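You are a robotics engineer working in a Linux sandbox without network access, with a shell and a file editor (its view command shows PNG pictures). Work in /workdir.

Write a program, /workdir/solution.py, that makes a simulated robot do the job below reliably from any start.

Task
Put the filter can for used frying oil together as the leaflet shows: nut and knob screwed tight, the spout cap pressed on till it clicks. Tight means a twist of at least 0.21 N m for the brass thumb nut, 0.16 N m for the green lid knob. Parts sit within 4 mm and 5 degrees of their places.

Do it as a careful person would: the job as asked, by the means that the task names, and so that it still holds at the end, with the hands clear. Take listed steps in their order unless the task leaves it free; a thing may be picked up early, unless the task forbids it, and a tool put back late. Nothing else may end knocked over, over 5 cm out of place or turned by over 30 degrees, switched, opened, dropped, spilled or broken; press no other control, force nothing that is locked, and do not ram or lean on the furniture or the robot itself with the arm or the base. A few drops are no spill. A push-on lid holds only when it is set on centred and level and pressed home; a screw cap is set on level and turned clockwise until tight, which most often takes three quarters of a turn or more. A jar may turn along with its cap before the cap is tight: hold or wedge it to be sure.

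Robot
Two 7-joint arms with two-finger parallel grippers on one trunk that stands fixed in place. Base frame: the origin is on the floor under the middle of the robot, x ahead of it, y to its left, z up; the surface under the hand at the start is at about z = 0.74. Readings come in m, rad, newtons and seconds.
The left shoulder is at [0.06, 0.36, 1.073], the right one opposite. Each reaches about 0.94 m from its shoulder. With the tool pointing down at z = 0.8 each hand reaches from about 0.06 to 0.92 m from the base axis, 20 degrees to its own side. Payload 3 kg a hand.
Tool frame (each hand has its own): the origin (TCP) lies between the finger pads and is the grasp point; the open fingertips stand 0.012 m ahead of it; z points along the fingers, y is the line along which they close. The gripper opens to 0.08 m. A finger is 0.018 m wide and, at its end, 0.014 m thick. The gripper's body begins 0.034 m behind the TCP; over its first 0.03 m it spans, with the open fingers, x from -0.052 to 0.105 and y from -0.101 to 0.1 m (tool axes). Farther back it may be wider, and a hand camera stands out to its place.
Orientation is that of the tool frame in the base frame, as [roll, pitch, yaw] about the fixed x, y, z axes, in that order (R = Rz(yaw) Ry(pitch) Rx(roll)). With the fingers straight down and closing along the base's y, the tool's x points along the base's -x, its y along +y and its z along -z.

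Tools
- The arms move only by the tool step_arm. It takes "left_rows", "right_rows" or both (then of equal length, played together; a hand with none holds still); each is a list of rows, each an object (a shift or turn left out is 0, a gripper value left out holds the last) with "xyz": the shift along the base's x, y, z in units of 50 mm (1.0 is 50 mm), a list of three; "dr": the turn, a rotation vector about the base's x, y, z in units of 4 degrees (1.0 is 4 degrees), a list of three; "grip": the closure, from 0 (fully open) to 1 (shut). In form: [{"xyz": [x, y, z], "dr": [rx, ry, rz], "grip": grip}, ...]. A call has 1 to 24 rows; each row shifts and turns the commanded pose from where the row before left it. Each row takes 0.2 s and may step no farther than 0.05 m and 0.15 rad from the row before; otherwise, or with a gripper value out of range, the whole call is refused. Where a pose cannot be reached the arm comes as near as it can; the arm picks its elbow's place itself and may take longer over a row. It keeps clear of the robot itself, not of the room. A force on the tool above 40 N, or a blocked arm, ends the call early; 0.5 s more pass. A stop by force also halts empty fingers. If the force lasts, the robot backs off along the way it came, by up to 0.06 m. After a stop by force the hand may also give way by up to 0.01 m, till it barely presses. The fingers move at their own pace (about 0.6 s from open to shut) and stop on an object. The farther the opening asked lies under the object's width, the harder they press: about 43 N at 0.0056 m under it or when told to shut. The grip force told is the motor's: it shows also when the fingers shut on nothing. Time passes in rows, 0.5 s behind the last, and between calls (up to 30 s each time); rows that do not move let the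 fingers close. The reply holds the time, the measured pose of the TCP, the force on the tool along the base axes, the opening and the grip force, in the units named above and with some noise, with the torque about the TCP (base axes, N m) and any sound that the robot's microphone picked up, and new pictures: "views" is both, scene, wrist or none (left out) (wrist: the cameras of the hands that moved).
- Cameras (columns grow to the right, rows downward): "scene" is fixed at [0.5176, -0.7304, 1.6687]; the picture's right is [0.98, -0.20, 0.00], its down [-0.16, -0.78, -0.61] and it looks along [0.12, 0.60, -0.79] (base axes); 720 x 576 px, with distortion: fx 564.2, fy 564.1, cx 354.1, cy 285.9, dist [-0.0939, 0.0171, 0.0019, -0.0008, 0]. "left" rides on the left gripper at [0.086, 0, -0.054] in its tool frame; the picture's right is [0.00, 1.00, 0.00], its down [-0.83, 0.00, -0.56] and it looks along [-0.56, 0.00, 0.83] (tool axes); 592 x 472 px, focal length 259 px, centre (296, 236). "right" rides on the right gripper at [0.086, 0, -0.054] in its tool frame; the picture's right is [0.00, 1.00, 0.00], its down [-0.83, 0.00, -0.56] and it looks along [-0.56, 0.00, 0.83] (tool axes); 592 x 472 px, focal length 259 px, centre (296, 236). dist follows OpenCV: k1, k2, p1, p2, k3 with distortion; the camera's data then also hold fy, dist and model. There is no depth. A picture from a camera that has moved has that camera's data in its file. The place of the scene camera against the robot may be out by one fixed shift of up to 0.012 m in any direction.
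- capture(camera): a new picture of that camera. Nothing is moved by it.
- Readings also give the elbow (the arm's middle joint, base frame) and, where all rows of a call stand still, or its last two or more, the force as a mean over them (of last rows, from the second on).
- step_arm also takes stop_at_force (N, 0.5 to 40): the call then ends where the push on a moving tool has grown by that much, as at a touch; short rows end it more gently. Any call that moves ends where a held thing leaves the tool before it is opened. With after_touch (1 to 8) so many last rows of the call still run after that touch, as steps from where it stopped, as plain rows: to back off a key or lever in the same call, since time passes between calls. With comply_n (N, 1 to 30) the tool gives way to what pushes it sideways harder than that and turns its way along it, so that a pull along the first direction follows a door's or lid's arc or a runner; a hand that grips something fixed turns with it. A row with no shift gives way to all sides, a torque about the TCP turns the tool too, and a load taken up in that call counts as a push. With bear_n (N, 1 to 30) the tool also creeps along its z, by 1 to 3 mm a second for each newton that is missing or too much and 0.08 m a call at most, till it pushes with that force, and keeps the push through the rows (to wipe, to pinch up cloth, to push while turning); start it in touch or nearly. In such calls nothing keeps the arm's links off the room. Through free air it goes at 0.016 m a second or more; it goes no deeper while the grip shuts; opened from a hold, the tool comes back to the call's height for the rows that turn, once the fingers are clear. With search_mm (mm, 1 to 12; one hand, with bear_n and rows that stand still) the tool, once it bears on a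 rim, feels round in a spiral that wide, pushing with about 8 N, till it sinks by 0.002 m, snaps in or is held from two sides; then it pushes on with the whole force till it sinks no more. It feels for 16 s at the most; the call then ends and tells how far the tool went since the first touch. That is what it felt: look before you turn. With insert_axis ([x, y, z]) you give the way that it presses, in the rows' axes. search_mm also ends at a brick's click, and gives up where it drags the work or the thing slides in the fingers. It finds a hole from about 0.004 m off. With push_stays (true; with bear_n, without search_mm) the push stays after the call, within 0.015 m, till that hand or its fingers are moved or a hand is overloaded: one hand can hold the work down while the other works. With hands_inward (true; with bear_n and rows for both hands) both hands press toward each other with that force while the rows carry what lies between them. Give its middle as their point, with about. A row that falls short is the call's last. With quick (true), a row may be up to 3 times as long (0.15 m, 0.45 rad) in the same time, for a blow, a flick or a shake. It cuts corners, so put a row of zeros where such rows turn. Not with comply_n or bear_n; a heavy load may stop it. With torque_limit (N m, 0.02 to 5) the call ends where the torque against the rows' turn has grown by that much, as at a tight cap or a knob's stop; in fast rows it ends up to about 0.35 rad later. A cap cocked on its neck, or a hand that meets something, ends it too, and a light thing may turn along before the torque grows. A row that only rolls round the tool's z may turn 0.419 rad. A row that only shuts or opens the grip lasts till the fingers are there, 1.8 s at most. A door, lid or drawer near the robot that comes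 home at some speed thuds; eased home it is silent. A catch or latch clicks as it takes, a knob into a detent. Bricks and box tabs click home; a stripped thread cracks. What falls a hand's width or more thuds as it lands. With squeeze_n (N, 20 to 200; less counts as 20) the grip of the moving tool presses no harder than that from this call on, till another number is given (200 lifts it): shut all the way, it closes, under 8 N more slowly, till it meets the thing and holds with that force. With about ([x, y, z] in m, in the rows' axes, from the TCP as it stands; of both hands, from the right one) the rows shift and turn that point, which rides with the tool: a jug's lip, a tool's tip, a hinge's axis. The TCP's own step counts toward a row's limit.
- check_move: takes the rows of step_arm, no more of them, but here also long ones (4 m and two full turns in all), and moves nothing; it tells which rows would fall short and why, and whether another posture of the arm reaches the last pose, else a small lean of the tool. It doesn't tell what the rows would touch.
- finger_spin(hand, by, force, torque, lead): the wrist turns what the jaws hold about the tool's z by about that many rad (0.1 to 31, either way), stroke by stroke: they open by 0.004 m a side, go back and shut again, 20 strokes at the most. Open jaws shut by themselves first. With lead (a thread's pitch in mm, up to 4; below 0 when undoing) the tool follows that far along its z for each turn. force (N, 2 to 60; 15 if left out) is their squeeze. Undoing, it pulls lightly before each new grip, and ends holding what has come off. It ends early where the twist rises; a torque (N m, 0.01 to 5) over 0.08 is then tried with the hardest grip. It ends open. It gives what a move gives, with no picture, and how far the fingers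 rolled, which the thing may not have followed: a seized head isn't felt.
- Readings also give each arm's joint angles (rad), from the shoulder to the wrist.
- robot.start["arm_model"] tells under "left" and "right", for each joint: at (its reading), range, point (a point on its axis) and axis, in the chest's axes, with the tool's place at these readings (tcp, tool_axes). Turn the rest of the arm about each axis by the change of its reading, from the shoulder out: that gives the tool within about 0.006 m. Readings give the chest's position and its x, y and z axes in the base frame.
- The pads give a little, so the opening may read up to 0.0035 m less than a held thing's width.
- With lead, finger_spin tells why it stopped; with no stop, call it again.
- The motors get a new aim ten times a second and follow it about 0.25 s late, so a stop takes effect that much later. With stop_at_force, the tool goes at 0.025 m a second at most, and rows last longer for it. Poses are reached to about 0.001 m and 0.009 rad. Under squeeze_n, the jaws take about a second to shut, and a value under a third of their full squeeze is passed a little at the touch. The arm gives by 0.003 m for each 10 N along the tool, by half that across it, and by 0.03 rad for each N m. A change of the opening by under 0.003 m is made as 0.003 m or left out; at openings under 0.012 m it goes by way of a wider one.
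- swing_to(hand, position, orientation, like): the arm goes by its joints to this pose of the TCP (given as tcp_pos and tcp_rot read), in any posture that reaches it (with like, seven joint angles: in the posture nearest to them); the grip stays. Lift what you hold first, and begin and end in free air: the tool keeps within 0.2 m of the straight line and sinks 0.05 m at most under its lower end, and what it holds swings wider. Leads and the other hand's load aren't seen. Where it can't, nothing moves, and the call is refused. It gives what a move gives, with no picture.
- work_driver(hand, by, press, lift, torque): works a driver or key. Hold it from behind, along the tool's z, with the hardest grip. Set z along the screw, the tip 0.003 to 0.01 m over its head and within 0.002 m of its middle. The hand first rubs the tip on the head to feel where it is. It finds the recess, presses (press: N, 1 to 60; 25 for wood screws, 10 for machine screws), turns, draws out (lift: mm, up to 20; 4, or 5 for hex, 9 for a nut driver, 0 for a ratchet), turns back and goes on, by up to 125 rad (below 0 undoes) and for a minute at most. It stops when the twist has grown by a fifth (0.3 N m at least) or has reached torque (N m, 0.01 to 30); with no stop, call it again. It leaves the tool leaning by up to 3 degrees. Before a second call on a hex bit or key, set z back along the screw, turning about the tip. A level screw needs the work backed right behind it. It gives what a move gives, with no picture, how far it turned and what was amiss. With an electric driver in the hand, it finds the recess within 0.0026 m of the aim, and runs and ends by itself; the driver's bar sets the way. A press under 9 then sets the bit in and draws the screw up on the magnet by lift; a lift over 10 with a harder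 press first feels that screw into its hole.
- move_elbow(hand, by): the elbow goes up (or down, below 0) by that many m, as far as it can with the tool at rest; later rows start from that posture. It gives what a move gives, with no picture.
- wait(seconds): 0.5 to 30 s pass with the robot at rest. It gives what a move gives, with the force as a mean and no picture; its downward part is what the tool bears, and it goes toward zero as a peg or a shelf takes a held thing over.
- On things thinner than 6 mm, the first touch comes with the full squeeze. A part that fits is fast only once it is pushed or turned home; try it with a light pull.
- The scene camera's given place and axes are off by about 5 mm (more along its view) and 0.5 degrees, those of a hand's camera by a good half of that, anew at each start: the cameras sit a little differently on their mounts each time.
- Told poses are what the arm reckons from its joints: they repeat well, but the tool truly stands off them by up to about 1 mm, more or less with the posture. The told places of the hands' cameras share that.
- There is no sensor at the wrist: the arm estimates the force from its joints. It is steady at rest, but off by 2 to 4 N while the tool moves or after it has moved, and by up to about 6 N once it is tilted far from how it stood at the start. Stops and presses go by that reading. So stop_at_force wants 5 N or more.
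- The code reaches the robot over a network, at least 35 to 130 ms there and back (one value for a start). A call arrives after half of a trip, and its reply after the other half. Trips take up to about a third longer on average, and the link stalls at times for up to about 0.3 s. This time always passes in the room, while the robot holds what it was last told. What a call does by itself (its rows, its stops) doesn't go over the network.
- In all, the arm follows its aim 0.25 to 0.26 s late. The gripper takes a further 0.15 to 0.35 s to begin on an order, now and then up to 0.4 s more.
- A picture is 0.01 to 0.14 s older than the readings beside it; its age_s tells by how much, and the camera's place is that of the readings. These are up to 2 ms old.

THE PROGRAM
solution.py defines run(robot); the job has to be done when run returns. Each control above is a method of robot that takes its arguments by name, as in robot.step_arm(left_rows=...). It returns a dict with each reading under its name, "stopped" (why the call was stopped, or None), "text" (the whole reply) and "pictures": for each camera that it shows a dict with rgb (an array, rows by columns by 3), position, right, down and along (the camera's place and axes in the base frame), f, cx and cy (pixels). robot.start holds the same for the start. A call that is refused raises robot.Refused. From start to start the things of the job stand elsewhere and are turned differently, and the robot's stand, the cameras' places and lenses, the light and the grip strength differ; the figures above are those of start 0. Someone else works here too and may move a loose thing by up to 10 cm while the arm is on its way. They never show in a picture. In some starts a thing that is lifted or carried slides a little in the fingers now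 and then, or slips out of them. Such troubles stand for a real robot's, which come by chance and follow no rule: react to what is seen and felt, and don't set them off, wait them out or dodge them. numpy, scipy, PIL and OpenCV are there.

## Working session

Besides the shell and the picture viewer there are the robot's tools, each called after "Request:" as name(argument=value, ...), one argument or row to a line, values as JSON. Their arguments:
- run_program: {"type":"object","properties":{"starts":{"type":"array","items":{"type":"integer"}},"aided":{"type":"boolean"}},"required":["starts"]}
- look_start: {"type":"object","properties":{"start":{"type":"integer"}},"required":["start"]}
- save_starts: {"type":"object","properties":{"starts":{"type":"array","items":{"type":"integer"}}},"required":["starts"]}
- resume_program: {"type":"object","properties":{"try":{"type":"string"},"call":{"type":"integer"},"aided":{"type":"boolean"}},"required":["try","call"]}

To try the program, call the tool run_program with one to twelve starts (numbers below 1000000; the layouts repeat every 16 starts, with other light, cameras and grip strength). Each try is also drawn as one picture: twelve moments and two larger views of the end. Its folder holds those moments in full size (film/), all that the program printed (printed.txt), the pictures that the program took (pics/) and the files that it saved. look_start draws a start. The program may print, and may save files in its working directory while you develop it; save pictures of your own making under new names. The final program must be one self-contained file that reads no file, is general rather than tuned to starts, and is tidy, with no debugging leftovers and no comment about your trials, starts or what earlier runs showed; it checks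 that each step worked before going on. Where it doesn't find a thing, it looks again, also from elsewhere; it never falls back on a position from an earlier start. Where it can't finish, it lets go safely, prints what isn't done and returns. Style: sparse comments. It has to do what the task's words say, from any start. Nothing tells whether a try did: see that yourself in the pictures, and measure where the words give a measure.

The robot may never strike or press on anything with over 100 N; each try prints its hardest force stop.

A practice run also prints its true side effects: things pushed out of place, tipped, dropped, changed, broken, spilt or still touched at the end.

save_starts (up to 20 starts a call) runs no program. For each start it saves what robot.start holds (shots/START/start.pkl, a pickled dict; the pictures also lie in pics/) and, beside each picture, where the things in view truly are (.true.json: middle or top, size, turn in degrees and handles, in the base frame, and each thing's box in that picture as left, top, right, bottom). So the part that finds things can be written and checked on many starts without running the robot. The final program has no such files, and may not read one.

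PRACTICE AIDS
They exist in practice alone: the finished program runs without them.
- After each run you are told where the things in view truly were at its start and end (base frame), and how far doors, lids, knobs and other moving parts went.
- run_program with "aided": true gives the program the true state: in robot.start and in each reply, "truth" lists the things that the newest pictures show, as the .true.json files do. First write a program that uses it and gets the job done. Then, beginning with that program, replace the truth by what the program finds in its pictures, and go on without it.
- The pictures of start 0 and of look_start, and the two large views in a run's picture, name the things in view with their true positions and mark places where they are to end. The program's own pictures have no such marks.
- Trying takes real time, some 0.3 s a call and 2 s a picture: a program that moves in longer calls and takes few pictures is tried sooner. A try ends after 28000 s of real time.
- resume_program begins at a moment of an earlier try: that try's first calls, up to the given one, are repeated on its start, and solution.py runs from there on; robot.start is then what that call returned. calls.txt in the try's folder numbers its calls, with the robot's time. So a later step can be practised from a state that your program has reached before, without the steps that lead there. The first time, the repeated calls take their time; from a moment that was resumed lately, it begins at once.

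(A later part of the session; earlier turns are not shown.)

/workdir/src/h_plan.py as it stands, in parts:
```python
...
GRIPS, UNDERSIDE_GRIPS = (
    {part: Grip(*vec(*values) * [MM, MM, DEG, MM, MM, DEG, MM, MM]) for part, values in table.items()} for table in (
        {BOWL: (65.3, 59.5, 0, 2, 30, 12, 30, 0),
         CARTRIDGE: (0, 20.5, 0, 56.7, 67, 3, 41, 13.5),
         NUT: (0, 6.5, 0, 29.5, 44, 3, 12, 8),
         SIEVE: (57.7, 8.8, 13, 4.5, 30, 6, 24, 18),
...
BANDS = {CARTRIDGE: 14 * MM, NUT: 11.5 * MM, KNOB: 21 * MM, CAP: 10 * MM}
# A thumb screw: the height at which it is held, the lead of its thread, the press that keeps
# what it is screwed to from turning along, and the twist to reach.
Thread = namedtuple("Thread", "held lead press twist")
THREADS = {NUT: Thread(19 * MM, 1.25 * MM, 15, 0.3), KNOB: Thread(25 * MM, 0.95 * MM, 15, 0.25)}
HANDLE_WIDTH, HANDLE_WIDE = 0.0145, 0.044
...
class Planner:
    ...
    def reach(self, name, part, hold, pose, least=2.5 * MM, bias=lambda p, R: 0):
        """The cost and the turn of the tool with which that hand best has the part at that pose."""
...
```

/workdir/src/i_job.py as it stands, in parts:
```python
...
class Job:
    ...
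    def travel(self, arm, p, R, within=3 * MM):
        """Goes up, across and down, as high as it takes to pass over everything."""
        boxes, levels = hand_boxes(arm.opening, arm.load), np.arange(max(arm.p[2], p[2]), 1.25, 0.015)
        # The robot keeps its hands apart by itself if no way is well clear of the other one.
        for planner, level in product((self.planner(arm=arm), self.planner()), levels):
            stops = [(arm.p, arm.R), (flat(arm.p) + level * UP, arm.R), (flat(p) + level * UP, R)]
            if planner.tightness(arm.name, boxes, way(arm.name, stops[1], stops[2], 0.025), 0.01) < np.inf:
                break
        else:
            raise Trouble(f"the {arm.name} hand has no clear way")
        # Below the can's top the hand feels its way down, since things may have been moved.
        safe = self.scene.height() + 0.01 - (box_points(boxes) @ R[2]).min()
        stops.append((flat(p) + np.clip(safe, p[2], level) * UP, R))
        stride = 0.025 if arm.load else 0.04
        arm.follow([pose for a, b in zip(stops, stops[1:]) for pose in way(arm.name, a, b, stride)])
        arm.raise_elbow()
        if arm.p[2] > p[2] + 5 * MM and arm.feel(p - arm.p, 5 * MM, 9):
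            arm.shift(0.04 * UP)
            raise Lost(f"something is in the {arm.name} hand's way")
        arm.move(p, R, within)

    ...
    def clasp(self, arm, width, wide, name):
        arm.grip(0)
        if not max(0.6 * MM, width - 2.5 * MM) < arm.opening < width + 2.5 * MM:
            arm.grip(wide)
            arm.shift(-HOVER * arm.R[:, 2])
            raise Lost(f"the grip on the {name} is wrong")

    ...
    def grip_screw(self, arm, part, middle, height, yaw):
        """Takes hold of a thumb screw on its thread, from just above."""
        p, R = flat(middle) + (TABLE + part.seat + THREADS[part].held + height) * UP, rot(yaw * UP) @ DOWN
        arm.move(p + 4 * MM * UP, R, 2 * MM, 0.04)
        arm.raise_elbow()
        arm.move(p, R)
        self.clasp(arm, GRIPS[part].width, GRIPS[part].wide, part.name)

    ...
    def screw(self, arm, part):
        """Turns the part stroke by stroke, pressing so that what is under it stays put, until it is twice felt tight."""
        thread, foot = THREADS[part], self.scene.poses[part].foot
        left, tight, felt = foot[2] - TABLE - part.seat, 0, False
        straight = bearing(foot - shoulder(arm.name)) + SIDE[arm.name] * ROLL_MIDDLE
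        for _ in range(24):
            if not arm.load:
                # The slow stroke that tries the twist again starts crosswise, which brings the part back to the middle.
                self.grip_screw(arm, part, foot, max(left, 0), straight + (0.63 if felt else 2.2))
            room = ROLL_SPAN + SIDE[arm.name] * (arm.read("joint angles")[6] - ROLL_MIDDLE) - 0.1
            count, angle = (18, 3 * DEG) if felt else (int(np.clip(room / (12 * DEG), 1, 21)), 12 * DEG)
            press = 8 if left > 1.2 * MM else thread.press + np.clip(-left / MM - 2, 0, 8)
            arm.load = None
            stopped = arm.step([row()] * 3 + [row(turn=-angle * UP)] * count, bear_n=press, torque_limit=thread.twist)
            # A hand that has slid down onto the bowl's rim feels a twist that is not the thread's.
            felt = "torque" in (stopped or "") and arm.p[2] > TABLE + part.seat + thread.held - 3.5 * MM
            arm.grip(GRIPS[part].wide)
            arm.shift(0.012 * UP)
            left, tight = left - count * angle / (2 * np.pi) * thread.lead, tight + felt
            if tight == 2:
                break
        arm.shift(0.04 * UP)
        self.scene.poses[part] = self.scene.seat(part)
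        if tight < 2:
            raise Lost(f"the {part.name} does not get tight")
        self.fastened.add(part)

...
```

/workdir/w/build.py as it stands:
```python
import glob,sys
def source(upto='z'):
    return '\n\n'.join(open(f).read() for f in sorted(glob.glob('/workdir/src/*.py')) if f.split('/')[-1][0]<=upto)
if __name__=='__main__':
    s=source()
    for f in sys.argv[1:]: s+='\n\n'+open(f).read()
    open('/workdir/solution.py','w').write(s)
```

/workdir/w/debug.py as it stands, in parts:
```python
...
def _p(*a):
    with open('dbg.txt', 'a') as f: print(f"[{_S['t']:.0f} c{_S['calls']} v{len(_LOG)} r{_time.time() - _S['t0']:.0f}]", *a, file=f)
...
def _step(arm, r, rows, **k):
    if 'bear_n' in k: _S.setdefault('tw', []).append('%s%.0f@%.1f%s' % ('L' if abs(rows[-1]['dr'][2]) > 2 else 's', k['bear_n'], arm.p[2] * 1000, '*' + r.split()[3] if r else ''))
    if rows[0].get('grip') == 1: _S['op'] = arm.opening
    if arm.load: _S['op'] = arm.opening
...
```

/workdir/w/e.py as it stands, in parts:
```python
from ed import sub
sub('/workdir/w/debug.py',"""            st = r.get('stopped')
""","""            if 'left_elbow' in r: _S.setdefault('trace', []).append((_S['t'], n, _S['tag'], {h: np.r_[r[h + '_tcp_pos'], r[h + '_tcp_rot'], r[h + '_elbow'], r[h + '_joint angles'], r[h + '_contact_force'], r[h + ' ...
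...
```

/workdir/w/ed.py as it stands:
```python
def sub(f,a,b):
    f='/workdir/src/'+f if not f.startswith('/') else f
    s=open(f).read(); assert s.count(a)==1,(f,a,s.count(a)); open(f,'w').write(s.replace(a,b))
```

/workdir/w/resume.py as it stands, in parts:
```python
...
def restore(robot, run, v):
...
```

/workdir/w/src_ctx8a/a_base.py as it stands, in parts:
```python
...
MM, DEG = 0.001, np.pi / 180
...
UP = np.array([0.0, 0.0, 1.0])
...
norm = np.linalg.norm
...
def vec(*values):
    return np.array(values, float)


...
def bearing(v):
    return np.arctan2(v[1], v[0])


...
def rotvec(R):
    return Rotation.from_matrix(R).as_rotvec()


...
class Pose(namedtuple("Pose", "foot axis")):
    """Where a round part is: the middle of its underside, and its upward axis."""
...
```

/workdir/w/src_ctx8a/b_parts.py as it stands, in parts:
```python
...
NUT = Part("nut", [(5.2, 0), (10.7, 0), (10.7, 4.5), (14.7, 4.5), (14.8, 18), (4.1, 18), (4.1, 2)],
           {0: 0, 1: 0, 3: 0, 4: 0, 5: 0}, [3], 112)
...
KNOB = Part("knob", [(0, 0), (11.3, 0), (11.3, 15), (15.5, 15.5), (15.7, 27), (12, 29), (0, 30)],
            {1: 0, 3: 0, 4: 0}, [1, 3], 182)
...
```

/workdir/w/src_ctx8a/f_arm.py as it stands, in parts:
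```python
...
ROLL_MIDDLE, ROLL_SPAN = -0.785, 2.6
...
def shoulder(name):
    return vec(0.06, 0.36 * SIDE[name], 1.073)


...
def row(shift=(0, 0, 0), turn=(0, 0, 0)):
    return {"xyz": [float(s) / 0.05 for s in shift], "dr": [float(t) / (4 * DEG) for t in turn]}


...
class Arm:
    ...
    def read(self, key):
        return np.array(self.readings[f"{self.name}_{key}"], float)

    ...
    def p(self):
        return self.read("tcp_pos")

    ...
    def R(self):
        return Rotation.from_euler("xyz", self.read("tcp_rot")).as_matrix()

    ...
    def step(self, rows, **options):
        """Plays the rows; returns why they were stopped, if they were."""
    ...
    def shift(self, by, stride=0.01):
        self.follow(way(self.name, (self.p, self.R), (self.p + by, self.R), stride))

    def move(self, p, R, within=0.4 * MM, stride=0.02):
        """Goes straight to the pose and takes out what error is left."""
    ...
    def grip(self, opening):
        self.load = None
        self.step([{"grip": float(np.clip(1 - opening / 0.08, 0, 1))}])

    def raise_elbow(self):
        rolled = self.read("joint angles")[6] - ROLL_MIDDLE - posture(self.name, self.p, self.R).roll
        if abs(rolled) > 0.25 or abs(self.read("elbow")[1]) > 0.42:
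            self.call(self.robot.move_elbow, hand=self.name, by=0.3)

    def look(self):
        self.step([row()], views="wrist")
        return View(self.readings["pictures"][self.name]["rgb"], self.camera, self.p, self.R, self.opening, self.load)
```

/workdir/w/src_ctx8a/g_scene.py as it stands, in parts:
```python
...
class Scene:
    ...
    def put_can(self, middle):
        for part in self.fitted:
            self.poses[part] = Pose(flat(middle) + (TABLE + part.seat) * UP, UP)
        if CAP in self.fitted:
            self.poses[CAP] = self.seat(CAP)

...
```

Request:
resume_program(
  try="032_start24",
  call=216,
  aided=true,
)

```text
start 24: the program ran to its end; ended at 1110 s after 365 calls; force stops 0; side effects: none; picture: runs/035_start24/film.png
truly, at the start (base frame, m): cream oil can middle [0.698, 0.017, 0.795], turned -91.0 degrees; filter bowl middle [0.867, 0.077, 0.78], turned -147.0 degrees; filter cartridge middle [0.575, -0.17, 0.762], turned -2.0 degrees; mesh sieve middle [0.742, -0.22, 0.761], turned 79.0 degrees; oil can lid middle [0.712, 0.36, 0.766], turned 83.0 degrees; brass thumb nut middle [0.585, -0.283, 0.757], turned 90.0 degrees; green lid knob middle [0.472, -0.087, 0.755], turned 16.0 degrees; spout cap middle [0.522, -0.318, 0.749], turned -153.0 degrees; purple drying board middle [0.705, -0.228, 0.744], turned -90.0 degrees; green drying board middle [0.714, 0.269, 0.744], turned -90.0 degrees; filter can leaflet middle [0.976, -0.246, 0.873], turned -92.0 degrees
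truly, at the end (base frame, m): cream oil can middle [0.7, 0.017, 0.795], turned -89.0 degrees; filter bowl middle [0.701, 0.019, 0.86], turned -116.0 degrees; mesh sieve middle [0.7, 0.018, 0.889], turned 79.0 degrees; oil can lid middle [0.7, 0.018, 0.914], turned 34.0 degrees; green lid knob middle [0.7, 0.018, 0.937], turned 125.0 degrees; spout cap middle [0.699, 0.124, 0.845], turned -48.0 degrees
done True
```

```bash
cd /workdir && cut -c1-220 runs/035_start24/dbg.txt | grep -v "plan\|loose\|load\|level"
```

```text
[449 c1 v1 r1] nut 71.0 bowl -107.0 can -91.0 rel 178 z [0.698, 0.019, 0.862]
[466 c11 v2 r16] 0 18 15 0.06 turned 18 nut 51.0 bowl -107.0 can -91.0 rel 158 z [0.698, 0.02, 0.862] None
[478 c21 v3 r27] 1 18 15 0.1 turned 13 nut 38.0 bowl -106.0 can -91.0 rel 144 z [0.697, 0.02, 0.862] stopped in row 9 (right hand): the torque grew by the amount asked; the commanded pose is now the measured one
[482 c23 v3 r30]   elbow right [ 324. -240. 1224.]
[494 c32 v4 r44] 2 18 15 0.1 turned 18 nut 19.0 bowl -107.0 can -91.0 rel 126 z [0.699, 0.019, 0.861] None
[504 c42 v5 r57] 3 48 15 0.1 turned 0 nut 19.0 bowl -106.0 can -91.0 rel 125 z [0.7, 0.019, 0.861] stopped in row 4 (right hand): the torque grew by the amount asked; the commanded pose is now the measured one
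[515 c52 v6 r72] 4 48 15 0.15 turned 48 nut -29.0 bowl -107.0 can -91.0 rel 78 z [0.7, 0.02, 0.861] None
[542 c71 v6 r104]   strokes s15@871.1 s15@871.1*9 s15@871.6 L15@871.0*4 L15@870.7 L15@870.3*15 s15@870.2*8
[543 c72 v7 r105] nut -152.0 bowl -118.0 can -91.0 rel 326 z [0.699, 0.019, 0.861]
[543 c72 v7 r105] CHECK_FITTED RIGHT NUT
[550 c76 v9 r112]   spout 86 89.0
[550 c76 v9 r112]   FITTED nut [ 1.   0.7 -0. ] 0
[550 c76 v9 r112] PICK SIEVE
[590 c99 v14 r148] PUT_IN RIGHT
[608 c112 v15 r171]   lowered to [ 0.5  0.3 18.7] F [1.2 2.4 1.4]
[612 c115 v15 r175] CHECK_FITTED RIGHT SIEVE
[620 c119 v17 r181]   FITTED sieve [ 2.  -0.3 -0.5] 0
[620 c119 v17 r181] PICK LID
[638 c126 v18 r191]   elbow left [ 265.   308.  1322.1]
[662 c141 v22 r208] PUT_IN LEFT
[679 c151 v23 r224]   lowered to [ 0.6  0.3 -1.8] F [0.  0.  0.1]
[682 c154 v23 r226] CHECK_FITTED LEFT LID
[691 c158 v25 r232]   FITTED lid [ 2.  -0.3 -0.5] 0
[691 c158 v25 r232] PICK KNOB
[732 c181 v30 r258] PUT_IN LEFT
[749 c190 v31 r272]   lowered to [-0.   0.3  3.1] F [ 0.9 -0.3  1.5]
[852 c241 v31 r404]   strokes L8@948.5 L8@947.9 L8@947.5 L15@946.5 L15@945.7*13 s15@945.0*7
[852 c241 v31 r404] CHECK_FITTED LEFT KNOB
[860 c245 v33 r409]   spout 92 89.0
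[860 c245 v33 r409]   FITTED knob [ 3.  -0.3  0. ] 0
[860 c245 v33 r409] PICK CAP
[876 c250 v35 r422]   spout 90 89.0
[927 c269 v40 r456] PUT_IN RIGHT
[927 c269 v40 r456] PUT_DOWN RIGHT
[936 c271 v40 r467] SET_DOWN RIGHT
[944 c275 v40 r473] PICK CAP
[976 c285 v42 r492]   elbow left [ 266.1  303.1 1320. ]
[991 c296 v45 r504] PUT_IN LEFT
[998 c298 v45 r510] TAKE_HANDLE RIGHT
[1021 c312 v45 r538]   clasp 14.0
[1033 c323 v46 r572]   lowered to [-0.4  0.5  1. ] F [-1.4 -0.7  0. ]
[1040 c328 v46 r585]   >> heard: snap
[1041 c329 v46 r587]   pressed [698.9 124.  852. ] [-4.7 -0.2 12.2] [2.3 1.1 1.2]
[1052 c334 v46 r598] CHECK_FITTED LEFT CAP
[1061 c338 v48 r604]   FITTED cap [ 0.9  0.2 -0. ] 0
[1061 c338 v48 r604] CENTRE_LID KNOB
[1073 c343 v50 r611] REACH_SCREW KNOB
[1110 c365 v52 r631] END bowl [ 1.   0.7 -0. ] 0 | cartridge [ 1.   0.7 -0. ] 0 | nut [ 1.   0.7 -0. ] 0 | sieve [ 0.  -0.3 -0.5] 0 | lid [ 0.  -0.3 -0.5] 0 | knob [ 0.  -0.3  0. ] 0 | cap [ 0.9  0.2 -0. ] 0 cpu 38 elbow
```

```bash
cd /workdir && grep -n "strokes\|PUT_IN\|level bowl\|level lid" runs/032_start32/dbg.txt | cut -c1-200
```

```text
12:[105 c41 v11 r121] PUT_IN LEFT
24:[184 c86 v19 r202] PUT_IN RIGHT
26:[190 c88 v20 r208]   level bowl [742.9 -70.3 819.6] err [-0.1 -0.2 -0.4] tilt 0.1/0 q [0.78]
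29:[214 c101 v22 r230]   level bowl [743.  -70.1 819.5] err [ 0.1 -0.1 -0.5] tilt 0.1/0 q [0.78, 0.69]
38:[267 c124 v27 r290] PUT_IN RIGHT
40:[276 c127 v28 r299]   level bowl [743.  -70.1 819.5] err [-0.  -0.1 -0.5] tilt 0.1/0 q [0.77, 0.66, 0.82]
42:[533 c273 v28 r551]   strokes L-0.02 L0.02 L-0.01 L-0.02 L0.02 L0.03 L-0.03 L0.01 L0.18 s0.16 s0.10 s0.17 s0.28 s0.22 s0.27
44:[540 c277 v30 r555]   level bowl [745.7 -69.7 819.3] err [ 0.6  0.3 -0.7] tilt 0.1/0 q [0.74, 0.69]
53:[577 c300 v35 r580] PUT_IN RIGHT
55:[584 c303 v36 r588]   level bowl [745.7 -69.7 819.3] err [ 0.6  0.3 -0.7] tilt 0.1/0 q [0.75, 0.68, 0.67]
65:[651 c345 v43 r637] PUT_IN LEFT
77:[737 c391 v51 r697] PUT_IN RIGHT
87:[789 c421 v56 r733] PUT_IN RIGHT
89:[796 c424 v57 r739]   level lid [745.  -69.  894.7] err [ 0.   0.  -0.8] tilt 0.2/0 q [0.72]
91:[923 c496 v57 r849]   strokes L-0.04 L-0.03 L0.04 L0.00 L0.03 s0.23 s0.27
93:[930 c500 v59 r854]   level lid [746.4 -69.5 895.4] err [ 0.3 -0.5 -0.1] tilt 0.1/0 q [0.85, 0.84]
99:[969 c505 v61 r993]   level lid [746.  -69.5 895.6] err [-0.1 -0.6  0.1] tilt 0.4/0 q [0.81, 0.86]
110:[1062 c549 v69 r1057]   level lid [644.2  -9.1 895. ] err [ 0.2  0.9 -0.5] tilt 0.1/0 q [0.78, 0.77]
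118:[1114 c573 v74 r1088] PUT_IN RIGHT
135:[1232 c629 v84 r1162] PUT_IN LEFT
147:[1306 c671 v89 r1243]   level lid [645.2  -9.1 895. ] err [ 0.2 -0.  -0.5] tilt 0.2/0 q [0.74, 0.79]
```

```bash
cd /workdir && cat > w/x.py <<'E'
def _yaws(arm):
    arm.look(); T={t['name']:t for t in arm.readings['truth']}
    n,b,c=(T.get(k,{}).get('yaw',np.nan) for k in ('brass thumb nut','filter bowl','cream oil can'))
    return f"nut {n} bowl {b} can {c} rel {(n-b)%360:.0f} z {T.get('brass thumb nut',{}).get('centre')}"
@resumed
def run(robot):
    job=restore(robot,'032_start32',28); arm=job.arms['right']; sc=job.scene; arm.load=None
    foot=vec(.745,-.070,.852); straight=bearing(foot-shoulder('right'))-ROLL_MIDDLE
    _p(_yaws(arm)); arm.shift(-.03*UP)
    for k,(press,lim) in enumerate([(8,.2),(8,.25),(8,.3),(8,.35),(15,.3),(15,.35),(15,.35),(15,.4),(15,.4),(15,.45),(15,.45),(15,.5),(20,.45),(20,.5),(20,.55),(20,.6)]):
        job.grip_screw(arm,NUT,foot,0.0,straight+.3+.78*(-1)**k); R=arm.R
        st=arm.step([row()]*4+[row(turn=-3*DEG*UP)]*15,bear_n=press,torque_limit=lim); turned=norm(rotvec(R.T@arm.R))/DEG
        tz=[arm.read('ft_torque')[2]]; F=arm.read('contact_force')[2]; z=arm.p[2]
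        if not st:
            for _ in range(3): arm.step([row()]); tz.append(arm.read('ft_torque')[2])
        arm.grip(.044); t0=arm.read('ft_torque')[2]; arm.shift(.012*UP)
        _p(k,press,lim,f'turned {turned:.0f} F {F:.1f} z {z*1000:.1f}',['%.2f'%(t-t0) for t in tz],_yaws(arm),bool(st))
    arm.shift(.05*UP)
E
python w/build.py w/debug.py w/resume.py w/x.py
```

```text
(no output)
```

Request:
resume_program(
  try="032_start32",
  call=273,
  aided=true,
)

```text
start 32: the program ran to its end; ended at 776 s after 172 calls; force stops 0; side effects: none; picture: runs/036_start32/film.png
truly, at the start (base frame, m): cream oil can middle [0.743, -0.071, 0.795], turned -77.0 degrees; filter bowl middle [0.904, 0.169, 0.788], turned -109.0 degrees; filter cartridge middle [0.54, -0.184, 0.754], turned -167.0 degrees; mesh sieve middle [0.819, -0.339, 0.761], turned 89.0 degrees; oil can lid middle [0.594, 0.199, 0.764], turned 18.0 degrees; brass thumb nut middle [0.621, -0.39, 0.757], turned 89.0 degrees; green lid knob middle [0.489, -0.324, 0.755], turned 9.0 degrees; spout cap middle [0.883, -0.121, 0.749], turned 72.0 degrees; green drying board middle [0.76, 0.161, 0.744], turned -90.0 degrees; purple drying board middle [0.741, -0.337, 0.744], turned -91.0 degrees
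truly, at the end (base frame, m): cream oil can middle [0.748, -0.069, 0.795], turned -88.0 degrees; filter bowl middle [0.749, -0.069, 0.86], turned 66.0 degrees; filter cartridge middle [0.749, -0.069, 0.838], turned 22.0 degrees; mesh sieve middle [0.819, -0.338, 0.761], turned 89.0 degrees; oil can lid middle [0.594, 0.199, 0.764], turned 18.0 degrees; brass thumb nut middle [0.749, -0.069, 0.861], turned 14.0 degrees; green lid knob middle [0.489, -0.324, 0.755], turned 9.0 degrees; spout cap middle [0.883, -0.121, 0.749], turned 72.0 degrees; green drying board middle [0.76, 0.161, 0.744], turned -90.0 degrees; purple drying board middle [0.741, -0.337, 0.744], turned -91.0 degrees; filter can leaflet middle [1.031, -0.348, 0.873], turned -89.0 degrees
```

```bash
cd /workdir && cut -c1-220 runs/036_start32/dbg.txt | grep -v "plan\|loose\|load\|level"
```

```text
[534 c1 v1 r341] nut -134.0 bowl -89.0 can -80.0 rel 315 z [0.745, -0.07, 0.861]
[549 c12 v2 r352] 0 8 0.2 turned 12 F 0.8 z 870.7 ['0.04'] nut -137.0 bowl -92.0 can -80.0 rel 315 z [0.745, -0.069, 0.861] True
[559 c20 v3 r361] 1 8 0.25 turned 13 F 1.5 z 870.4 ['-0.09'] nut -141.0 bowl -95.0 can -80.0 rel 314 z [0.746, -0.069, 0.861] True
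[578 c33 v4 r381] 2 8 0.3 turned 45 F 7.7 z 870.3 ['0.22', '0.17', '0.17', '0.15'] nut -170.0 bowl -124.0 can -80.0 rel 314 z [0.745, -0.068, 0.861] False
[591 c43 v5 r393] 3 8 0.35 turned 22 F 0.8 z 870.3 ['-0.02'] nut 174.0 bowl -140.0 can -82.0 rel 314 z [0.747, -0.069, 0.861] True
[604 c53 v6 r403] 4 15 0.3 turned 8 F 1.0 z 870.4 ['0.05'] nut 169.0 bowl -145.0 can -82.0 rel 314 z [0.746, -0.071, 0.861] True
[615 c61 v7 r412] 5 15 0.35 turned 7 F -0.4 z 870.3 ['-0.05'] nut 168.0 bowl -146.0 can -82.0 rel 314 z [0.747, -0.069, 0.861] True
[628 c71 v8 r422] 6 15 0.35 turned 16 F 0.6 z 870.3 ['0.06'] nut 160.0 bowl -154.0 can -82.0 rel 314 z [0.747, -0.07, 0.861] True
[641 c81 v9 r432] 7 15 0.4 turned 6 F 4.3 z 870.3 ['-0.08'] nut 160.0 bowl -154.0 can -83.0 rel 314 z [0.748, -0.068, 0.861] True
[654 c89 v10 r442] 8 15 0.4 turned 21 F 1.4 z 870.3 ['0.02'] nut 154.0 bowl -159.0 can -83.0 rel 313 z [0.746, -0.069, 0.861] True
[674 c102 v11 r462] 9 15 0.45 turned 44 F 14.2 z 870.3 ['0.21', '0.17', '0.13', '0.09'] nut 130.0 bowl 178.0 can -84.0 rel 312 z [0.748, -0.069, 0.861] False
[693 c115 v12 r479] 10 15 0.45 turned 44 F 15.0 z 870.3 ['0.36', '0.31', '0.30', '0.27'] nut 102.0 bowl 151.0 can -84.0 rel 311 z [0.747, -0.068, 0.861] False
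[711 c128 v13 r500] 11 15 0.5 turned 44 F 15.7 z 870.2 ['0.39', '0.18', '0.18', '0.19'] nut 73.0 bowl 122.0 can -85.0 rel 311 z [0.748, -0.069, 0.861] False
[726 c138 v14 r511] 12 20 0.45 turned 11 F 1.1 z 870.3 ['-0.03'] nut 73.0 bowl 122.0 can -85.0 rel 311 z [0.746, -0.071, 0.861] True
[739 c148 v15 r521] 13 20 0.5 turned 12 F 0.6 z 870.3 ['-0.05'] nut 74.0 bowl 123.0 can -85.0 rel 311 z [0.747, -0.069, 0.861] True
[758 c161 v16 r540] 14 20 0.55 turned 44 F 20.4 z 870.1 ['0.45', '0.36', '0.30', '0.30'] nut 44.0 bowl 94.0 can -87.0 rel 310 z [0.748, -0.067, 0.861] False
[774 c171 v17 r558] 15 20 0.6 turned 44 F 19.5 z 870.3 ['0.40', '0.32', '0.28', '0.27'] nut 14.0 bowl 66.0 can -88.0 rel 308 z [0.749, -0.069, 0.861] False
[776 c172 v17 r559] END bowl [ 1.  -1.3 -0. ] 0 | cartridge [ 1.  -1.3 -0. ] 0 | nut [ 1.  -1.3 -0. ] 0 | sieve [  71.  -270.3 -128.5] 0 | lid [-154.   266.7 -150.5] 6 | knob [-259.  -256.3 -182. ] 0 | cap [ 138.7 -158.7
```

```bash
cd /workdir && python - <<'E'
import sys; sys.path.insert(0,'w')
from ed import sub
sub('i_job.py','''            count, angle = (18, 3 * DEG) if felt else (int(np.clip(room / (12 * DEG), 1, 21)), 12 * DEG)
            press = 8 if left > 1.2 * MM else thread.press + np.clip(-left / MM - 2, 0, 8)
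            arm.load = None
            stopped = arm.step([row()] * 3 + [row(turn=-angle * UP)] * count, bear_n=press, torque_limit=thread.twist)
''','''            count, angle = (10, 7 * DEG) if felt else (int(np.clip(room / (12 * DEG), 1, 21)), 12 * DEG)
            overdue = np.clip(-left / MM - 1, 0, 5)
            arm.load = None
            stopped = arm.step([row()] * 3 + [row(turn=-angle * UP)] * count, torque_limit=thread.twist - 0.01 * overdue,
                               bear_n=8 if left > 1.2 * MM else 16 + 0.6 * overdue)
''')
sub('i_job.py','# The slow stroke that tries','# The stroke that tries')
sub('h_plan.py','''# A thumb screw: the height at which it is held, the lead of its thread, the press that keeps
# what it is screwed to from turning along, and the twist to reach.
Thread = namedtuple("Thread", "held lead press twist")
THREADS = {NUT: Thread(19 * MM, 1.25 * MM, 15, 0.3), KNOB: Thread(25 * MM, 0.95 * MM, 15, 0.25)}''','''# A thumb screw: the height at which it is held, the lead of its thread, and the twist to feel,
# which leaves room for the error of the arm's reading.
Thread = namedtuple("Thread", "held lead twist")
THREADS = {NUT: Thread(19 * MM, 1.25 * MM, 0.35), KNOB: Thread(25 * MM, 0.95 * MM, 0.3)}''')
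sub('/workdir/w/debug.py',"> 2 else 's'","> 2.5 else 's'")
E
cat > w/x.py <<'E'
def _yaws(arm):
    arm.look(); T={t['name']:t for t in arm.readings['truth']}
    n,b,c=(T.get(k,{}).get('yaw',np.nan) for k in ('brass thumb nut','filter bowl','cream oil can'))
    return f"nut {n} bowl {b} can {c} rel {(n-b)%360:.0f} z {T.get('brass thumb nut',{}).get('centre')}"
@resumed
def run(robot):
    job=restore(robot,'032_start24',28); arm=job.arms['right']; sc=job.scene; arm.load=None
    foot=vec(.6974,.0187,.852); straight=bearing(foot-shoulder('right'))-ROLL_MIDDLE
    _p(_yaws(arm))
    for k in range(4):
        sc.poses[NUT]=Pose(foot+.0007*UP*(k==0),UP); sc.put_can(foot)
        job.screw(arm,NUT); _p(_yaws(arm)); arm.shift(-.035*UP)
    arm.shift(.05*UP)
E
python w/build.py w/debug.py w/resume.py w/x.py
```

```text
(no output)
```

Request:
resume_program(
  try="032_start24",
  call=216,
  aided=true,
)

```text
start 24: the program ran to its end; ended at 644 s after 122 calls; force stops 0; side effects: none; picture: runs/037_start24/film.png
truly, at the start (base frame, m): cream oil can middle [0.698, 0.017, 0.795], turned -91.0 degrees; filter bowl middle [0.867, 0.077, 0.78], turned -147.0 degrees; filter cartridge middle [0.575, -0.17, 0.762], turned -2.0 degrees; mesh sieve middle [0.742, -0.22, 0.761], turned 79.0 degrees; oil can lid middle [0.712, 0.36, 0.766], turned 83.0 degrees; brass thumb nut middle [0.585, -0.283, 0.757], turned 90.0 degrees; green lid knob middle [0.472, -0.087, 0.755], turned 16.0 degrees; spout cap middle [0.522, -0.318, 0.749], turned -153.0 degrees; purple drying board middle [0.705, -0.228, 0.744], turned -90.0 degrees; green drying board middle [0.714, 0.269, 0.744], turned -90.0 degrees; filter can leaflet middle [0.976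, -0.246, 0.873], turned -92.0 degrees
truly, at the end (base frame, m): cream oil can middle [0.698, 0.017, 0.795], turned -95.0 degrees; filter bowl middle [0.699, 0.02, 0.86], turned 159.0 degrees; filter cartridge middle [0.699, 0.02, 0.838], turned -74.0 degrees; mesh sieve middle [0.742, -0.22, 0.761], turned 79.0 degrees; oil can lid middle [0.712, 0.36, 0.766], turned 83.0 degrees; brass thumb nut middle [0.699, 0.02, 0.861], turned 119.0 degrees; green lid knob middle [0.472, -0.087, 0.755], turned 16.0 degrees; spout cap middle [0.522, -0.318, 0.749], turned -153.0 degrees; purple drying board middle [0.705, -0.228, 0.744], turned -90.0 degrees; green drying board middle [0.714, 0.269, 0.744], turned -90.0 degrees; filter can leaflet middle [0.976, -0.246, 0.873], turned -92.0 degrees
```

```bash
cd /workdir && cut -c1-220 runs/037_start24/dbg.txt | grep -v "plan\|loose\|load\|level"
```

```text
[449 c1 v1 r1] nut 71.0 bowl -107.0 can -91.0 rel 178 z [0.698, 0.019, 0.862]
[459 c5 v1 r5]   elbow right [ 319.9 -233.9 1225. ]
[519 c41 v1 r59]   strokes L16@870.1 L16@865.9*14 L16@870.2*10 s17@870.0*12
[520 c42 v2 r60] nut 99.0 bowl 136.0 can -92.0 rel 323 z [0.699, 0.02, 0.861]
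[552 c62 v2 r86]   strokes L16@870.0*15 s16@870.5*9
[553 c63 v3 r87] nut 3.0 bowl 40.0 can -93.0 rel 323 z [0.699, 0.021, 0.861]
[597 c92 v3 r122]   strokes L16@865.9*7 L16@870.4*19 s16@870.3*8
[598 c93 v4 r122] nut -139.0 bowl -100.0 can -94.0 rel 321 z [0.699, 0.02, 0.861]
[640 c119 v4 r155]   strokes L16@870.2*16 s16@865.9*6 L16@870.3*7
[641 c120 v5 r156] nut 119.0 bowl 159.0 can -95.0 rel 320 z [0.699, 0.02, 0.861]
[644 c122 v5 r157] END bowl [ 0.9  1.7 -0. ] 0 | cartridge [ 0.9  1.7 -0. ] 0 | nut [ 0.9  1.7 -0. ] 0 | sieve [  43.9 -238.3 -128.5] 0 | lid [  13.9  341.7 -148.5] 8 | knob [-226.1 -105.3 -182. ] 0 | cap [-185.3 -441.4 
```

```bash
cd /workdir && python - <<'E'
import sys; sys.path.insert(0,'w')
from ed import sub
sub('i_job.py','''        arm.raise_elbow()
        arm.move(p, R)
        self.clasp(arm, GRIPS[part].width''','''        arm.raise_elbow()
        arm.move(p, R, 0.9 * MM)
        self.clasp(arm, GRIPS[part].width''')
E
python w/build.py w/debug.py && rm -rf w/src_ctx8a && cp -r src w/src_ctx8a
```

```text
(no output)
```

Request:
run_program(
  starts=[33,34,35,36,37,38,39,42,43,45,46,47],
  aided=true,
)

```text
start 33: the program ran to its end; ended at 1100 s after 535 calls; force stops 0; side effects: none; picture: runs/038_start33/film.png
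truly, at the start (base frame, m): cream oil can middle [0.664, 0.018, 0.795], turned -87.0 degrees; filter bowl middle [0.754, 0.272, 0.788], turned 95.0 degrees; filter cartridge middle [0.486, -0.157, 0.759], turned 34.0 degrees; mesh sieve middle [0.731, -0.246, 0.761], turned 87.0 degrees; oil can lid middle [0.459, 0.267, 0.764], turned -162.0 degrees; brass thumb nut middle [0.531, -0.291, 0.757], turned 87.0 degrees; green lid knob middle [0.622, -0.242, 0.763], turned -51.0 degrees; spout cap middle [0.792, -0.019, 0.749], turned 157.0 degrees; green drying board middle [0.63, 0.268, 0.744], turned -95.0 degrees; purple drying board middle [0.653, -0.242, 0.744], turned -93.0 degrees; filter can leaflet middle [0.93, -0.248, 0.873], turned -90.0 degrees
truly, at the end (base frame, m): cream oil can middle [0.603, -0.041, 0.795], turned -89.0 degrees; filter bowl middle [0.604, -0.04, 0.86], turned 52.0 degrees; mesh sieve middle [0.603, -0.04, 0.889], turned 88.0 degrees; oil can lid middle [0.603, -0.04, 0.914], turned 130.0 degrees; green lid knob middle [0.603, -0.04, 0.937], turned 73.0 degrees; spout cap middle [0.601, 0.065, 0.845], turned -16.0 degrees; green drying board middle [0.63, 0.268, 0.744], turned -95.0 degrees
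cap: the can had to be moved for the cap
The can is put together.

start 34: the program ran to its end; ended at 2007 s after 829 calls; force stops 0; side effects: none; picture: runs/038_start34/film.png
truly, at the start (base frame, m): cream oil can middle [0.669, -0.076, 0.795], turned -85.0 degrees; filter bowl middle [0.759, 0.202, 0.788], turned -112.0 degrees; filter cartridge middle [0.439, -0.206, 0.754], turned 158.0 degrees; mesh sieve middle [0.716, -0.453, 0.76], turned -121.0 degrees; oil can lid middle [0.531, 0.16, 0.766], turned -167.0 degrees; brass thumb nut middle [0.527, -0.391, 0.757], turned 89.0 degrees; green lid knob middle [0.5, -0.461, 0.755], turned -8.0 degrees; spout cap middle [0.565, -0.226, 0.751], turned -9.0 degrees; purple drying board middle [0.649, -0.339, 0.744], turned -91.0 degrees; green drying board middle [0.674, 0.154, 0.744], turned -89.0 degrees; filter can leaflet middle [0.927, -0.367, 0.873], turned -89.0 degrees
truly, at the end (base frame, m): cream oil can middle [0.738, -0.017, 0.795], turned -81.0 degrees; filter bowl middle [0.737, -0.016, 0.86], turned -154.0 degrees; mesh sieve middle [0.737, -0.017, 0.889], turned -32.0 degrees; oil can lid middle [0.737, -0.018, 0.914], turned 97.0 degrees; green lid knob middle [0.737, -0.018, 0.937], turned -68.0 degrees; spout cap middle [0.722, 0.088, 0.845], turned 53.0 degrees; purple drying board middle [0.649, -0.339, 0.744], turned -91.0 degrees
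knob: stopped in row 20 (left hand): the arm was blocked (forearm on something outside); the commanded pose is now the measured one
knob: the fingers met something on their way to the knob
cap: neither hand can take the cap
cap: the can had to be moved for the cap
cap: neither hand can take the cap
cap: the can had to be moved for the cap
cap: stopped in row 23 (left hand): the arm was blocked; the commanded pose is now the measured one
The can is put together.

start 35: the program ran to its end; ended at 984 s after 507 calls; force stops 0; side effects: none; picture: runs/038_start35/film.png
truly, at the start (base frame, m): cream oil can middle [0.7, -0.028, 0.795], turned -90.0 degrees; filter bowl middle [0.843, 0.247, 0.788], turned -105.0 degrees; filter cartridge middle [0.536, -0.258, 0.759], turned 85.0 degrees; mesh sieve middle [0.782, -0.267, 0.761], turned 94.0 degrees; oil can lid middle [0.653, 0.256, 0.766], turned 33.0 degrees; brass thumb nut middle [0.588, -0.335, 0.757], turned 94.0 degrees; green lid knob middle [0.644, -0.199, 0.763], turned -156.0 degrees; spout cap middle [0.507, -0.143, 0.749], turned -165.0 degrees; green drying board middle [0.711, 0.198, 0.744], turned -91.0 degrees; purple drying board middle [0.704, -0.272, 0.744], turned -86.0 degrees
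truly, at the end (base frame, m): cream oil can middle [0.704, -0.026, 0.795], turned -91.0 degrees; filter bowl middle [0.704, -0.024, 0.86], turned -132.0 degrees; mesh sieve middle [0.703, -0.025, 0.889], turned 98.0 degrees; oil can lid middle [0.703, -0.025, 0.914], turned 72.0 degrees; green lid knob middle [0.703, -0.025, 0.937], turned -71.0 degrees; spout cap middle [0.706, 0.08, 0.845], turned -135.0 degrees
The can is put together.

start 36: the program ran to its end; ended at 1236 s after 590 calls; force stops 0; side effects: none; picture: runs/038_start36/film.png
truly, at the start (base frame, m): cream oil can middle [0.661, -0.034, 0.795], turned -87.0 degrees; filter bowl middle [0.773, 0.249, 0.788], turned 44.0 degrees; filter cartridge middle [0.494, -0.078, 0.754], turned 89.0 degrees; mesh sieve middle [0.73, -0.366, 0.761], turned 3.0 degrees; oil can lid middle [0.52, 0.208, 0.766], turned 164.0 degrees; brass thumb nut middle [0.535, -0.333, 0.757], turned 90.0 degrees; green lid knob middle [0.577, -0.451, 0.755], turned 129.0 degrees; spout cap middle [0.564, -0.1, 0.749], turned -159.0 degrees; green drying board middle [0.626, 0.215, 0.744], turned -89.0 degrees; purple drying board middle [0.655, -0.278, 0.744], turned -90.0 degrees; filter can leaflet middle [0.924, -0.316, 0.873], turned -92.0 degrees
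truly, at the end (base frame, m): cream oil can middle [0.664, -0.034, 0.795], turned -85.0 degrees; filter bowl middle [0.665, -0.032, 0.86], turned 13.0 degrees; mesh sieve middle [0.664, -0.032, 0.889], turned 38.0 degrees; oil can lid middle [0.663, -0.032, 0.914], turned 76.0 degrees; green lid knob middle [0.663, -0.032, 0.937], turned -85.0 degrees; spout cap middle [0.654, 0.072, 0.845], turned 95.0 degrees
cartridge: the cartridge slipped out of the fingers
cartridge: the cartridge is not where it was
lid: the lid slipped out of the fingers
The can is put together.

start 37: the program ran to its end; ended at 1071 s after 526 calls; force stops 0; side effects: none; picture: runs/038_start37/film.png
truly, at the start (base frame, m): cream oil can middle [0.65, -0.028, 0.795], turned -90.0 degrees; filter bowl middle [0.768, 0.275, 0.788], turned 167.0 degrees; filter cartridge middle [0.503, 0.05, 0.754], turned -134.0 degrees; mesh sieve middle [0.733, -0.278, 0.761], turned 90.0 degrees; oil can lid middle [0.832, 0.031, 0.758], turned -67.0 degrees; brass thumb nut middle [0.535, -0.333, 0.757], turned 90.0 degrees; green lid knob middle [0.609, -0.395, 0.755], turned -140.0 degrees; spout cap middle [0.772, -0.15, 0.749], turned 172.0 degrees; purple drying board middle [0.655, -0.278, 0.744], turned -90.0 degrees; green drying board middle [0.655, 0.212, 0.744], turned -90.0 degrees; filter can leaflet middle [0.93, -0.298, 0.873], turned -90.0 degrees
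truly, at the end (base frame, m): cream oil can middle [0.651, -0.028, 0.795], turned -90.0 degrees; filter bowl middle [0.652, -0.025, 0.86], turned 70.0 degrees; mesh sieve middle [0.652, -0.026, 0.889], turned 105.0 degrees; oil can lid middle [0.652, -0.025, 0.914], turned -98.0 degrees; green lid knob middle [0.652, -0.025, 0.937], turned -66.0 degrees; spout cap middle [0.651, 0.079, 0.845], turned -54.0 degrees
The can is put together.

start 38: the program ran to its end; ended at 1062 s after 525 calls; force stops 0; side effects: none; picture: runs/038_start38/film.png
truly, at the start (base frame, m): cream oil can middle [0.707, 0.076, 0.795], turned -90.0 degrees; filter bowl middle [0.838, 0.295, 0.788], turned 173.0 degrees; filter cartridge middle [0.415, -0.203, 0.754], turned -138.0 degrees; mesh sieve middle [0.757, -0.266, 0.761], turned 0.0 degrees; oil can lid middle [0.554, 0.215, 0.763], turned -88.0 degrees; brass thumb nut middle [0.585, -0.233, 0.757], turned 90.0 degrees; green lid knob middle [0.736, -0.146, 0.763], turned -145.0 degrees; spout cap middle [0.542, 0.029, 0.749], turned -106.0 degrees; green drying board middle [0.711, 0.319, 0.744], turned -92.0 degrees; purple drying board middle [0.705, -0.178, 0.744], turned -90.0 degrees
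truly, at the end (base frame, m): cream oil can middle [0.71, 0.076, 0.795], turned -91.0 degrees; filter bowl middle [0.71, 0.079, 0.86], turned 124.0 degrees; mesh sieve middle [0.711, 0.078, 0.889], turned -20.0 degrees; oil can lid middle [0.711, 0.078, 0.914], turned 74.0 degrees; green lid knob middle [0.711, 0.078, 0.937], turned -179.0 degrees; spout cap middle [0.712, 0.183, 0.845], turned -106.0 degrees
bowl: the bowl slipped out of the fingers
The can is put together.

start 39: the program ran to its end; ended at 1063 s after 539 calls; force stops 0; side effects: none; picture: runs/038_start39/film.png
truly, at the start (base frame, m): cream oil can middle [0.725, 0.01, 0.795], turned -92.0 degrees; filter bowl middle [0.832, 0.317, 0.788], turned -143.0 degrees; filter cartridge middle [0.869, -0.121, 0.759], turned -172.0 degrees; mesh sieve middle [0.814, -0.308, 0.761], turned -128.0 degrees; oil can lid middle [0.596, 0.284, 0.766], turned -122.0 degrees; brass thumb nut middle [0.63, -0.284, 0.757], turned 87.0 degrees; green lid knob middle [0.439, -0.132, 0.755], turned -78.0 degrees; spout cap middle [0.51, -0.101, 0.749], turned -146.0 degrees; purple drying board middle [0.752, -0.235, 0.744], turned -93.0 degrees; green drying board middle [0.752, 0.265, 0.744], turned -94.0 degrees
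truly, at the end (base frame, m): cream oil can middle [0.728, 0.01, 0.795], turned -92.0 degrees; filter bowl middle [0.73, 0.012, 0.86], turned 104.0 degrees; mesh sieve middle [0.728, 0.012, 0.889], turned -116.0 degrees; oil can lid middle [0.728, 0.012, 0.914], turned 85.0 degrees; green lid knob middle [0.728, 0.012, 0.937], turned 5.0 degrees; spout cap middle [0.731, 0.117, 0.845], turned -116.0 degrees
cap: the spout is not where it was
The can is put together.

start 42: the program ran to its end; ended at 1208 s after 582 calls; force stops 0; side effects: none; picture: runs/038_start42/film.png
truly, at the start (base frame, m): cream oil can middle [0.652, 0.033, 0.795], turned -91.0 degrees; filter bowl middle [0.821, 0.322, 0.786], turned -131.0 degrees; filter cartridge middle [0.446, -0.144, 0.754], turned 98.0 degrees; mesh sieve middle [0.737, -0.224, 0.761], turned 91.0 degrees; oil can lid middle [0.471, 0.267, 0.764], turned -162.0 degrees; brass thumb nut middle [0.54, -0.283, 0.757], turned 91.0 degrees; green lid knob middle [0.701, -0.342, 0.755], turned -78.0 degrees; spout cap middle [0.527, 0.127, 0.749], turned -173.0 degrees; purple drying board middle [0.659, -0.225, 0.744], turned -89.0 degrees; green drying board middle [0.655, 0.262, 0.744], turned -90.0 degrees
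truly, at the end (base frame, m): cream oil can middle [0.654, 0.034, 0.795], turned -90.0 degrees; filter bowl middle [0.655, 0.036, 0.86], turned -132.0 degrees; mesh sieve middle [0.655, 0.035, 0.889], turned 84.0 degrees; oil can lid middle [0.654, 0.034, 0.914], turned -22.0 degrees; green lid knob middle [0.654, 0.034, 0.937], turned 105.0 degrees; spout cap middle [0.655, 0.14, 0.845], turned -162.0 degrees
nut: the nut slipped out of the fingers
cap: the spout is not where it was
The can is put together.

start 43: the program ran to its end; ended at 1360 s after 658 calls; force stops 0; side effects: none; picture: runs/038_start43/film.png
truly, at the start (base frame, m): cream oil can middle [0.648, -0.069, 0.795], turned -89.0 degrees; filter bowl middle [0.752, 0.233, 0.788], turned -30.0 degrees; filter cartridge middle [0.787, -0.023, 0.754], turned -105.0 degrees; mesh sieve middle [0.696, -0.291, 0.761], turned -179.0 degrees; oil can lid middle [0.481, 0.095, 0.763], turned -22.0 degrees; brass thumb nut middle [0.528, -0.386, 0.757], turned 91.0 degrees; green lid knob middle [0.45, -0.194, 0.755], turned 3.0 degrees; spout cap middle [0.529, -0.041, 0.749], turned -5.0 degrees; purple drying board middle [0.647, -0.33, 0.744], turned -89.0 degrees; green drying board middle [0.647, 0.168, 0.744], turned -83.0 degrees
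truly, at the end (base frame, m): cream oil can middle [0.649, -0.07, 0.795], turned -90.0 degrees; filter bowl middle [0.651, -0.07, 0.86], turned -110.0 degrees; mesh sieve middle [0.65, -0.069, 0.889], turned 87.0 degrees; oil can lid middle [0.649, -0.069, 0.914], turned -34.0 degrees; green lid knob middle [0.649, -0.069, 0.937], turned 108.0 degrees; spout cap middle [0.649, 0.036, 0.845], turned -110.0 degrees; purple drying board middle [0.647, -0.33, 0.744], turned -89.0 degrees
nut: the nut slipped out of the fingers
lid: the lid slipped out of the fingers
cap: the spout is not where it was
The can is put together.

start 45: the program ran to its end; ended at 1292 s after 610 calls; force stops 0; side effects: none; picture: runs/038_start45/film.png
truly, at the start (base frame, m): cream oil can middle [0.703, 0.077, 0.795], turned -90.0 degrees; filter bowl middle [0.914, 0.147, 0.78], turned -60.0 degrees; filter cartridge middle [0.459, -0.109, 0.754], turned 2.0 degrees; mesh sieve middle [0.783, -0.178, 0.761], turned 90.0 degrees; oil can lid middle [0.609, 0.325, 0.766], turned 146.0 degrees; brass thumb nut middle [0.585, -0.233, 0.757], turned 90.0 degrees; green lid knob middle [0.564, -0.299, 0.755], turned -117.0 degrees; spout cap middle [0.699, -0.057, 0.751], turned -177.0 degrees; green drying board middle [0.709, 0.304, 0.744], turned -90.0 degrees; purple drying board middle [0.705, -0.178, 0.744], turned -90.0 degrees
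truly, at the end (base frame, m): cream oil can middle [0.704, 0.078, 0.795], turned -92.0 degrees; filter bowl middle [0.704, 0.081, 0.86], turned 98.0 degrees; mesh sieve middle [0.704, 0.08, 0.889], turned 113.0 degrees; oil can lid middle [0.704, 0.08, 0.914], turned -93.0 degrees; green lid knob middle [0.704, 0.08, 0.937], turned 154.0 degrees; spout cap middle [0.706, 0.185, 0.845], turned 168.0 degrees
The can is put together.

start 46: the program ran to its end; ended at 1090 s after 529 calls; force stops 0; side effects: none; picture: runs/038_start46/film.png
truly, at the start (base frame, m): cream oil can middle [0.681, -0.036, 0.795], turned -96.0 degrees; filter bowl middle [0.822, 0.28, 0.788], turned -91.0 degrees; filter cartridge middle [0.464, -0.153, 0.754], turned -4.0 degrees; mesh sieve middle [0.748, -0.262, 0.761], turned -164.0 degrees; oil can lid middle [0.572, 0.196, 0.766], turned -91.0 degrees; brass thumb nut middle [0.585, -0.333, 0.757], turned 90.0 degrees; green lid knob middle [0.633, -0.431, 0.755], turned -94.0 degrees; spout cap middle [0.815, -0.373, 0.757], turned 6.0 degrees; green drying board middle [0.681, 0.214, 0.744], turned -82.0 degrees; purple drying board middle [0.705, -0.278, 0.744], turned -90.0 degrees
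truly, at the end (base frame, m): cream oil can middle [0.68, -0.033, 0.795], turned -100.0 degrees; filter bowl middle [0.68, -0.031, 0.86], turned -12.0 degrees; mesh sieve middle [0.679, -0.032, 0.889], turned -150.0 degrees; oil can lid middle [0.679, -0.032, 0.914], turned 169.0 degrees; green lid knob middle [0.679, -0.032, 0.937], turned 16.0 degrees; spout cap middle [0.698, 0.072, 0.845], turned 144.0 degrees
bowl: the bowl stops short of its place
The can is put together.

start 47: the program ran to its end; ended at 3039 s after 1147 calls; force stops 0; side effects: none; picture: runs/038_start47/film.png
truly, at the start (base frame, m): cream oil can middle [0.646, 0.143, 0.795], turned -93.0 degrees; filter bowl middle [0.825, 0.199, 0.78], turned 152.0 degrees; filter cartridge middle [0.418, -0.264, 0.754], turned -162.0 degrees; mesh sieve middle [0.643, -0.095, 0.761], turned 3.0 degrees; oil can lid middle [0.711, 0.44, 0.766], turned -141.0 degrees; brass thumb nut middle [0.535, -0.183, 0.757], turned 90.0 degrees; green lid knob middle [0.742, -0.248, 0.755], turned -147.0 degrees; spout cap middle [0.362, -0.036, 0.749], turned -74.0 degrees; purple drying board middle [0.655, -0.128, 0.744], turned -90.0 degrees; green drying board middle [0.671, 0.39, 0.744], turned -88.0 degrees; filter can leaflet middle [0.929, -0.15, 0.873], turned -89.0 degrees
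truly, at the end (base frame, m): cream oil can middle [0.648, 0.142, 0.795], turned -94.0 degrees; filter bowl middle [0.65, 0.142, 0.86], turned 174.0 degrees; mesh sieve middle [0.651, 0.141, 0.889], turned -42.0 degrees; oil can lid middle [0.651, 0.14, 0.914], turned -150.0 degrees; green lid knob middle [0.651, 0.14, 0.937], turned 68.0 degrees; spout cap middle [0.271, -0.029, 0.749], turned -80.0 degrees; green drying board middle [0.671, 0.39, 0.744], turned -88.0 degrees
nut: the nut is not where it was
cap: the cap is not where it was
cap: the cap is not to be seen
cap: the cap is not to be seen
cap: the cap is not to be seen
cap: the cap is not to be seen
cap: the cap is not to be seen
cap: the cap is not to be seen
cap: neither hand can take the cap
cap: neither hand can take the cap
cap: neither hand can take the cap
cap: neither hand can take the cap
cap: neither hand can take the cap
Not done: cap
```

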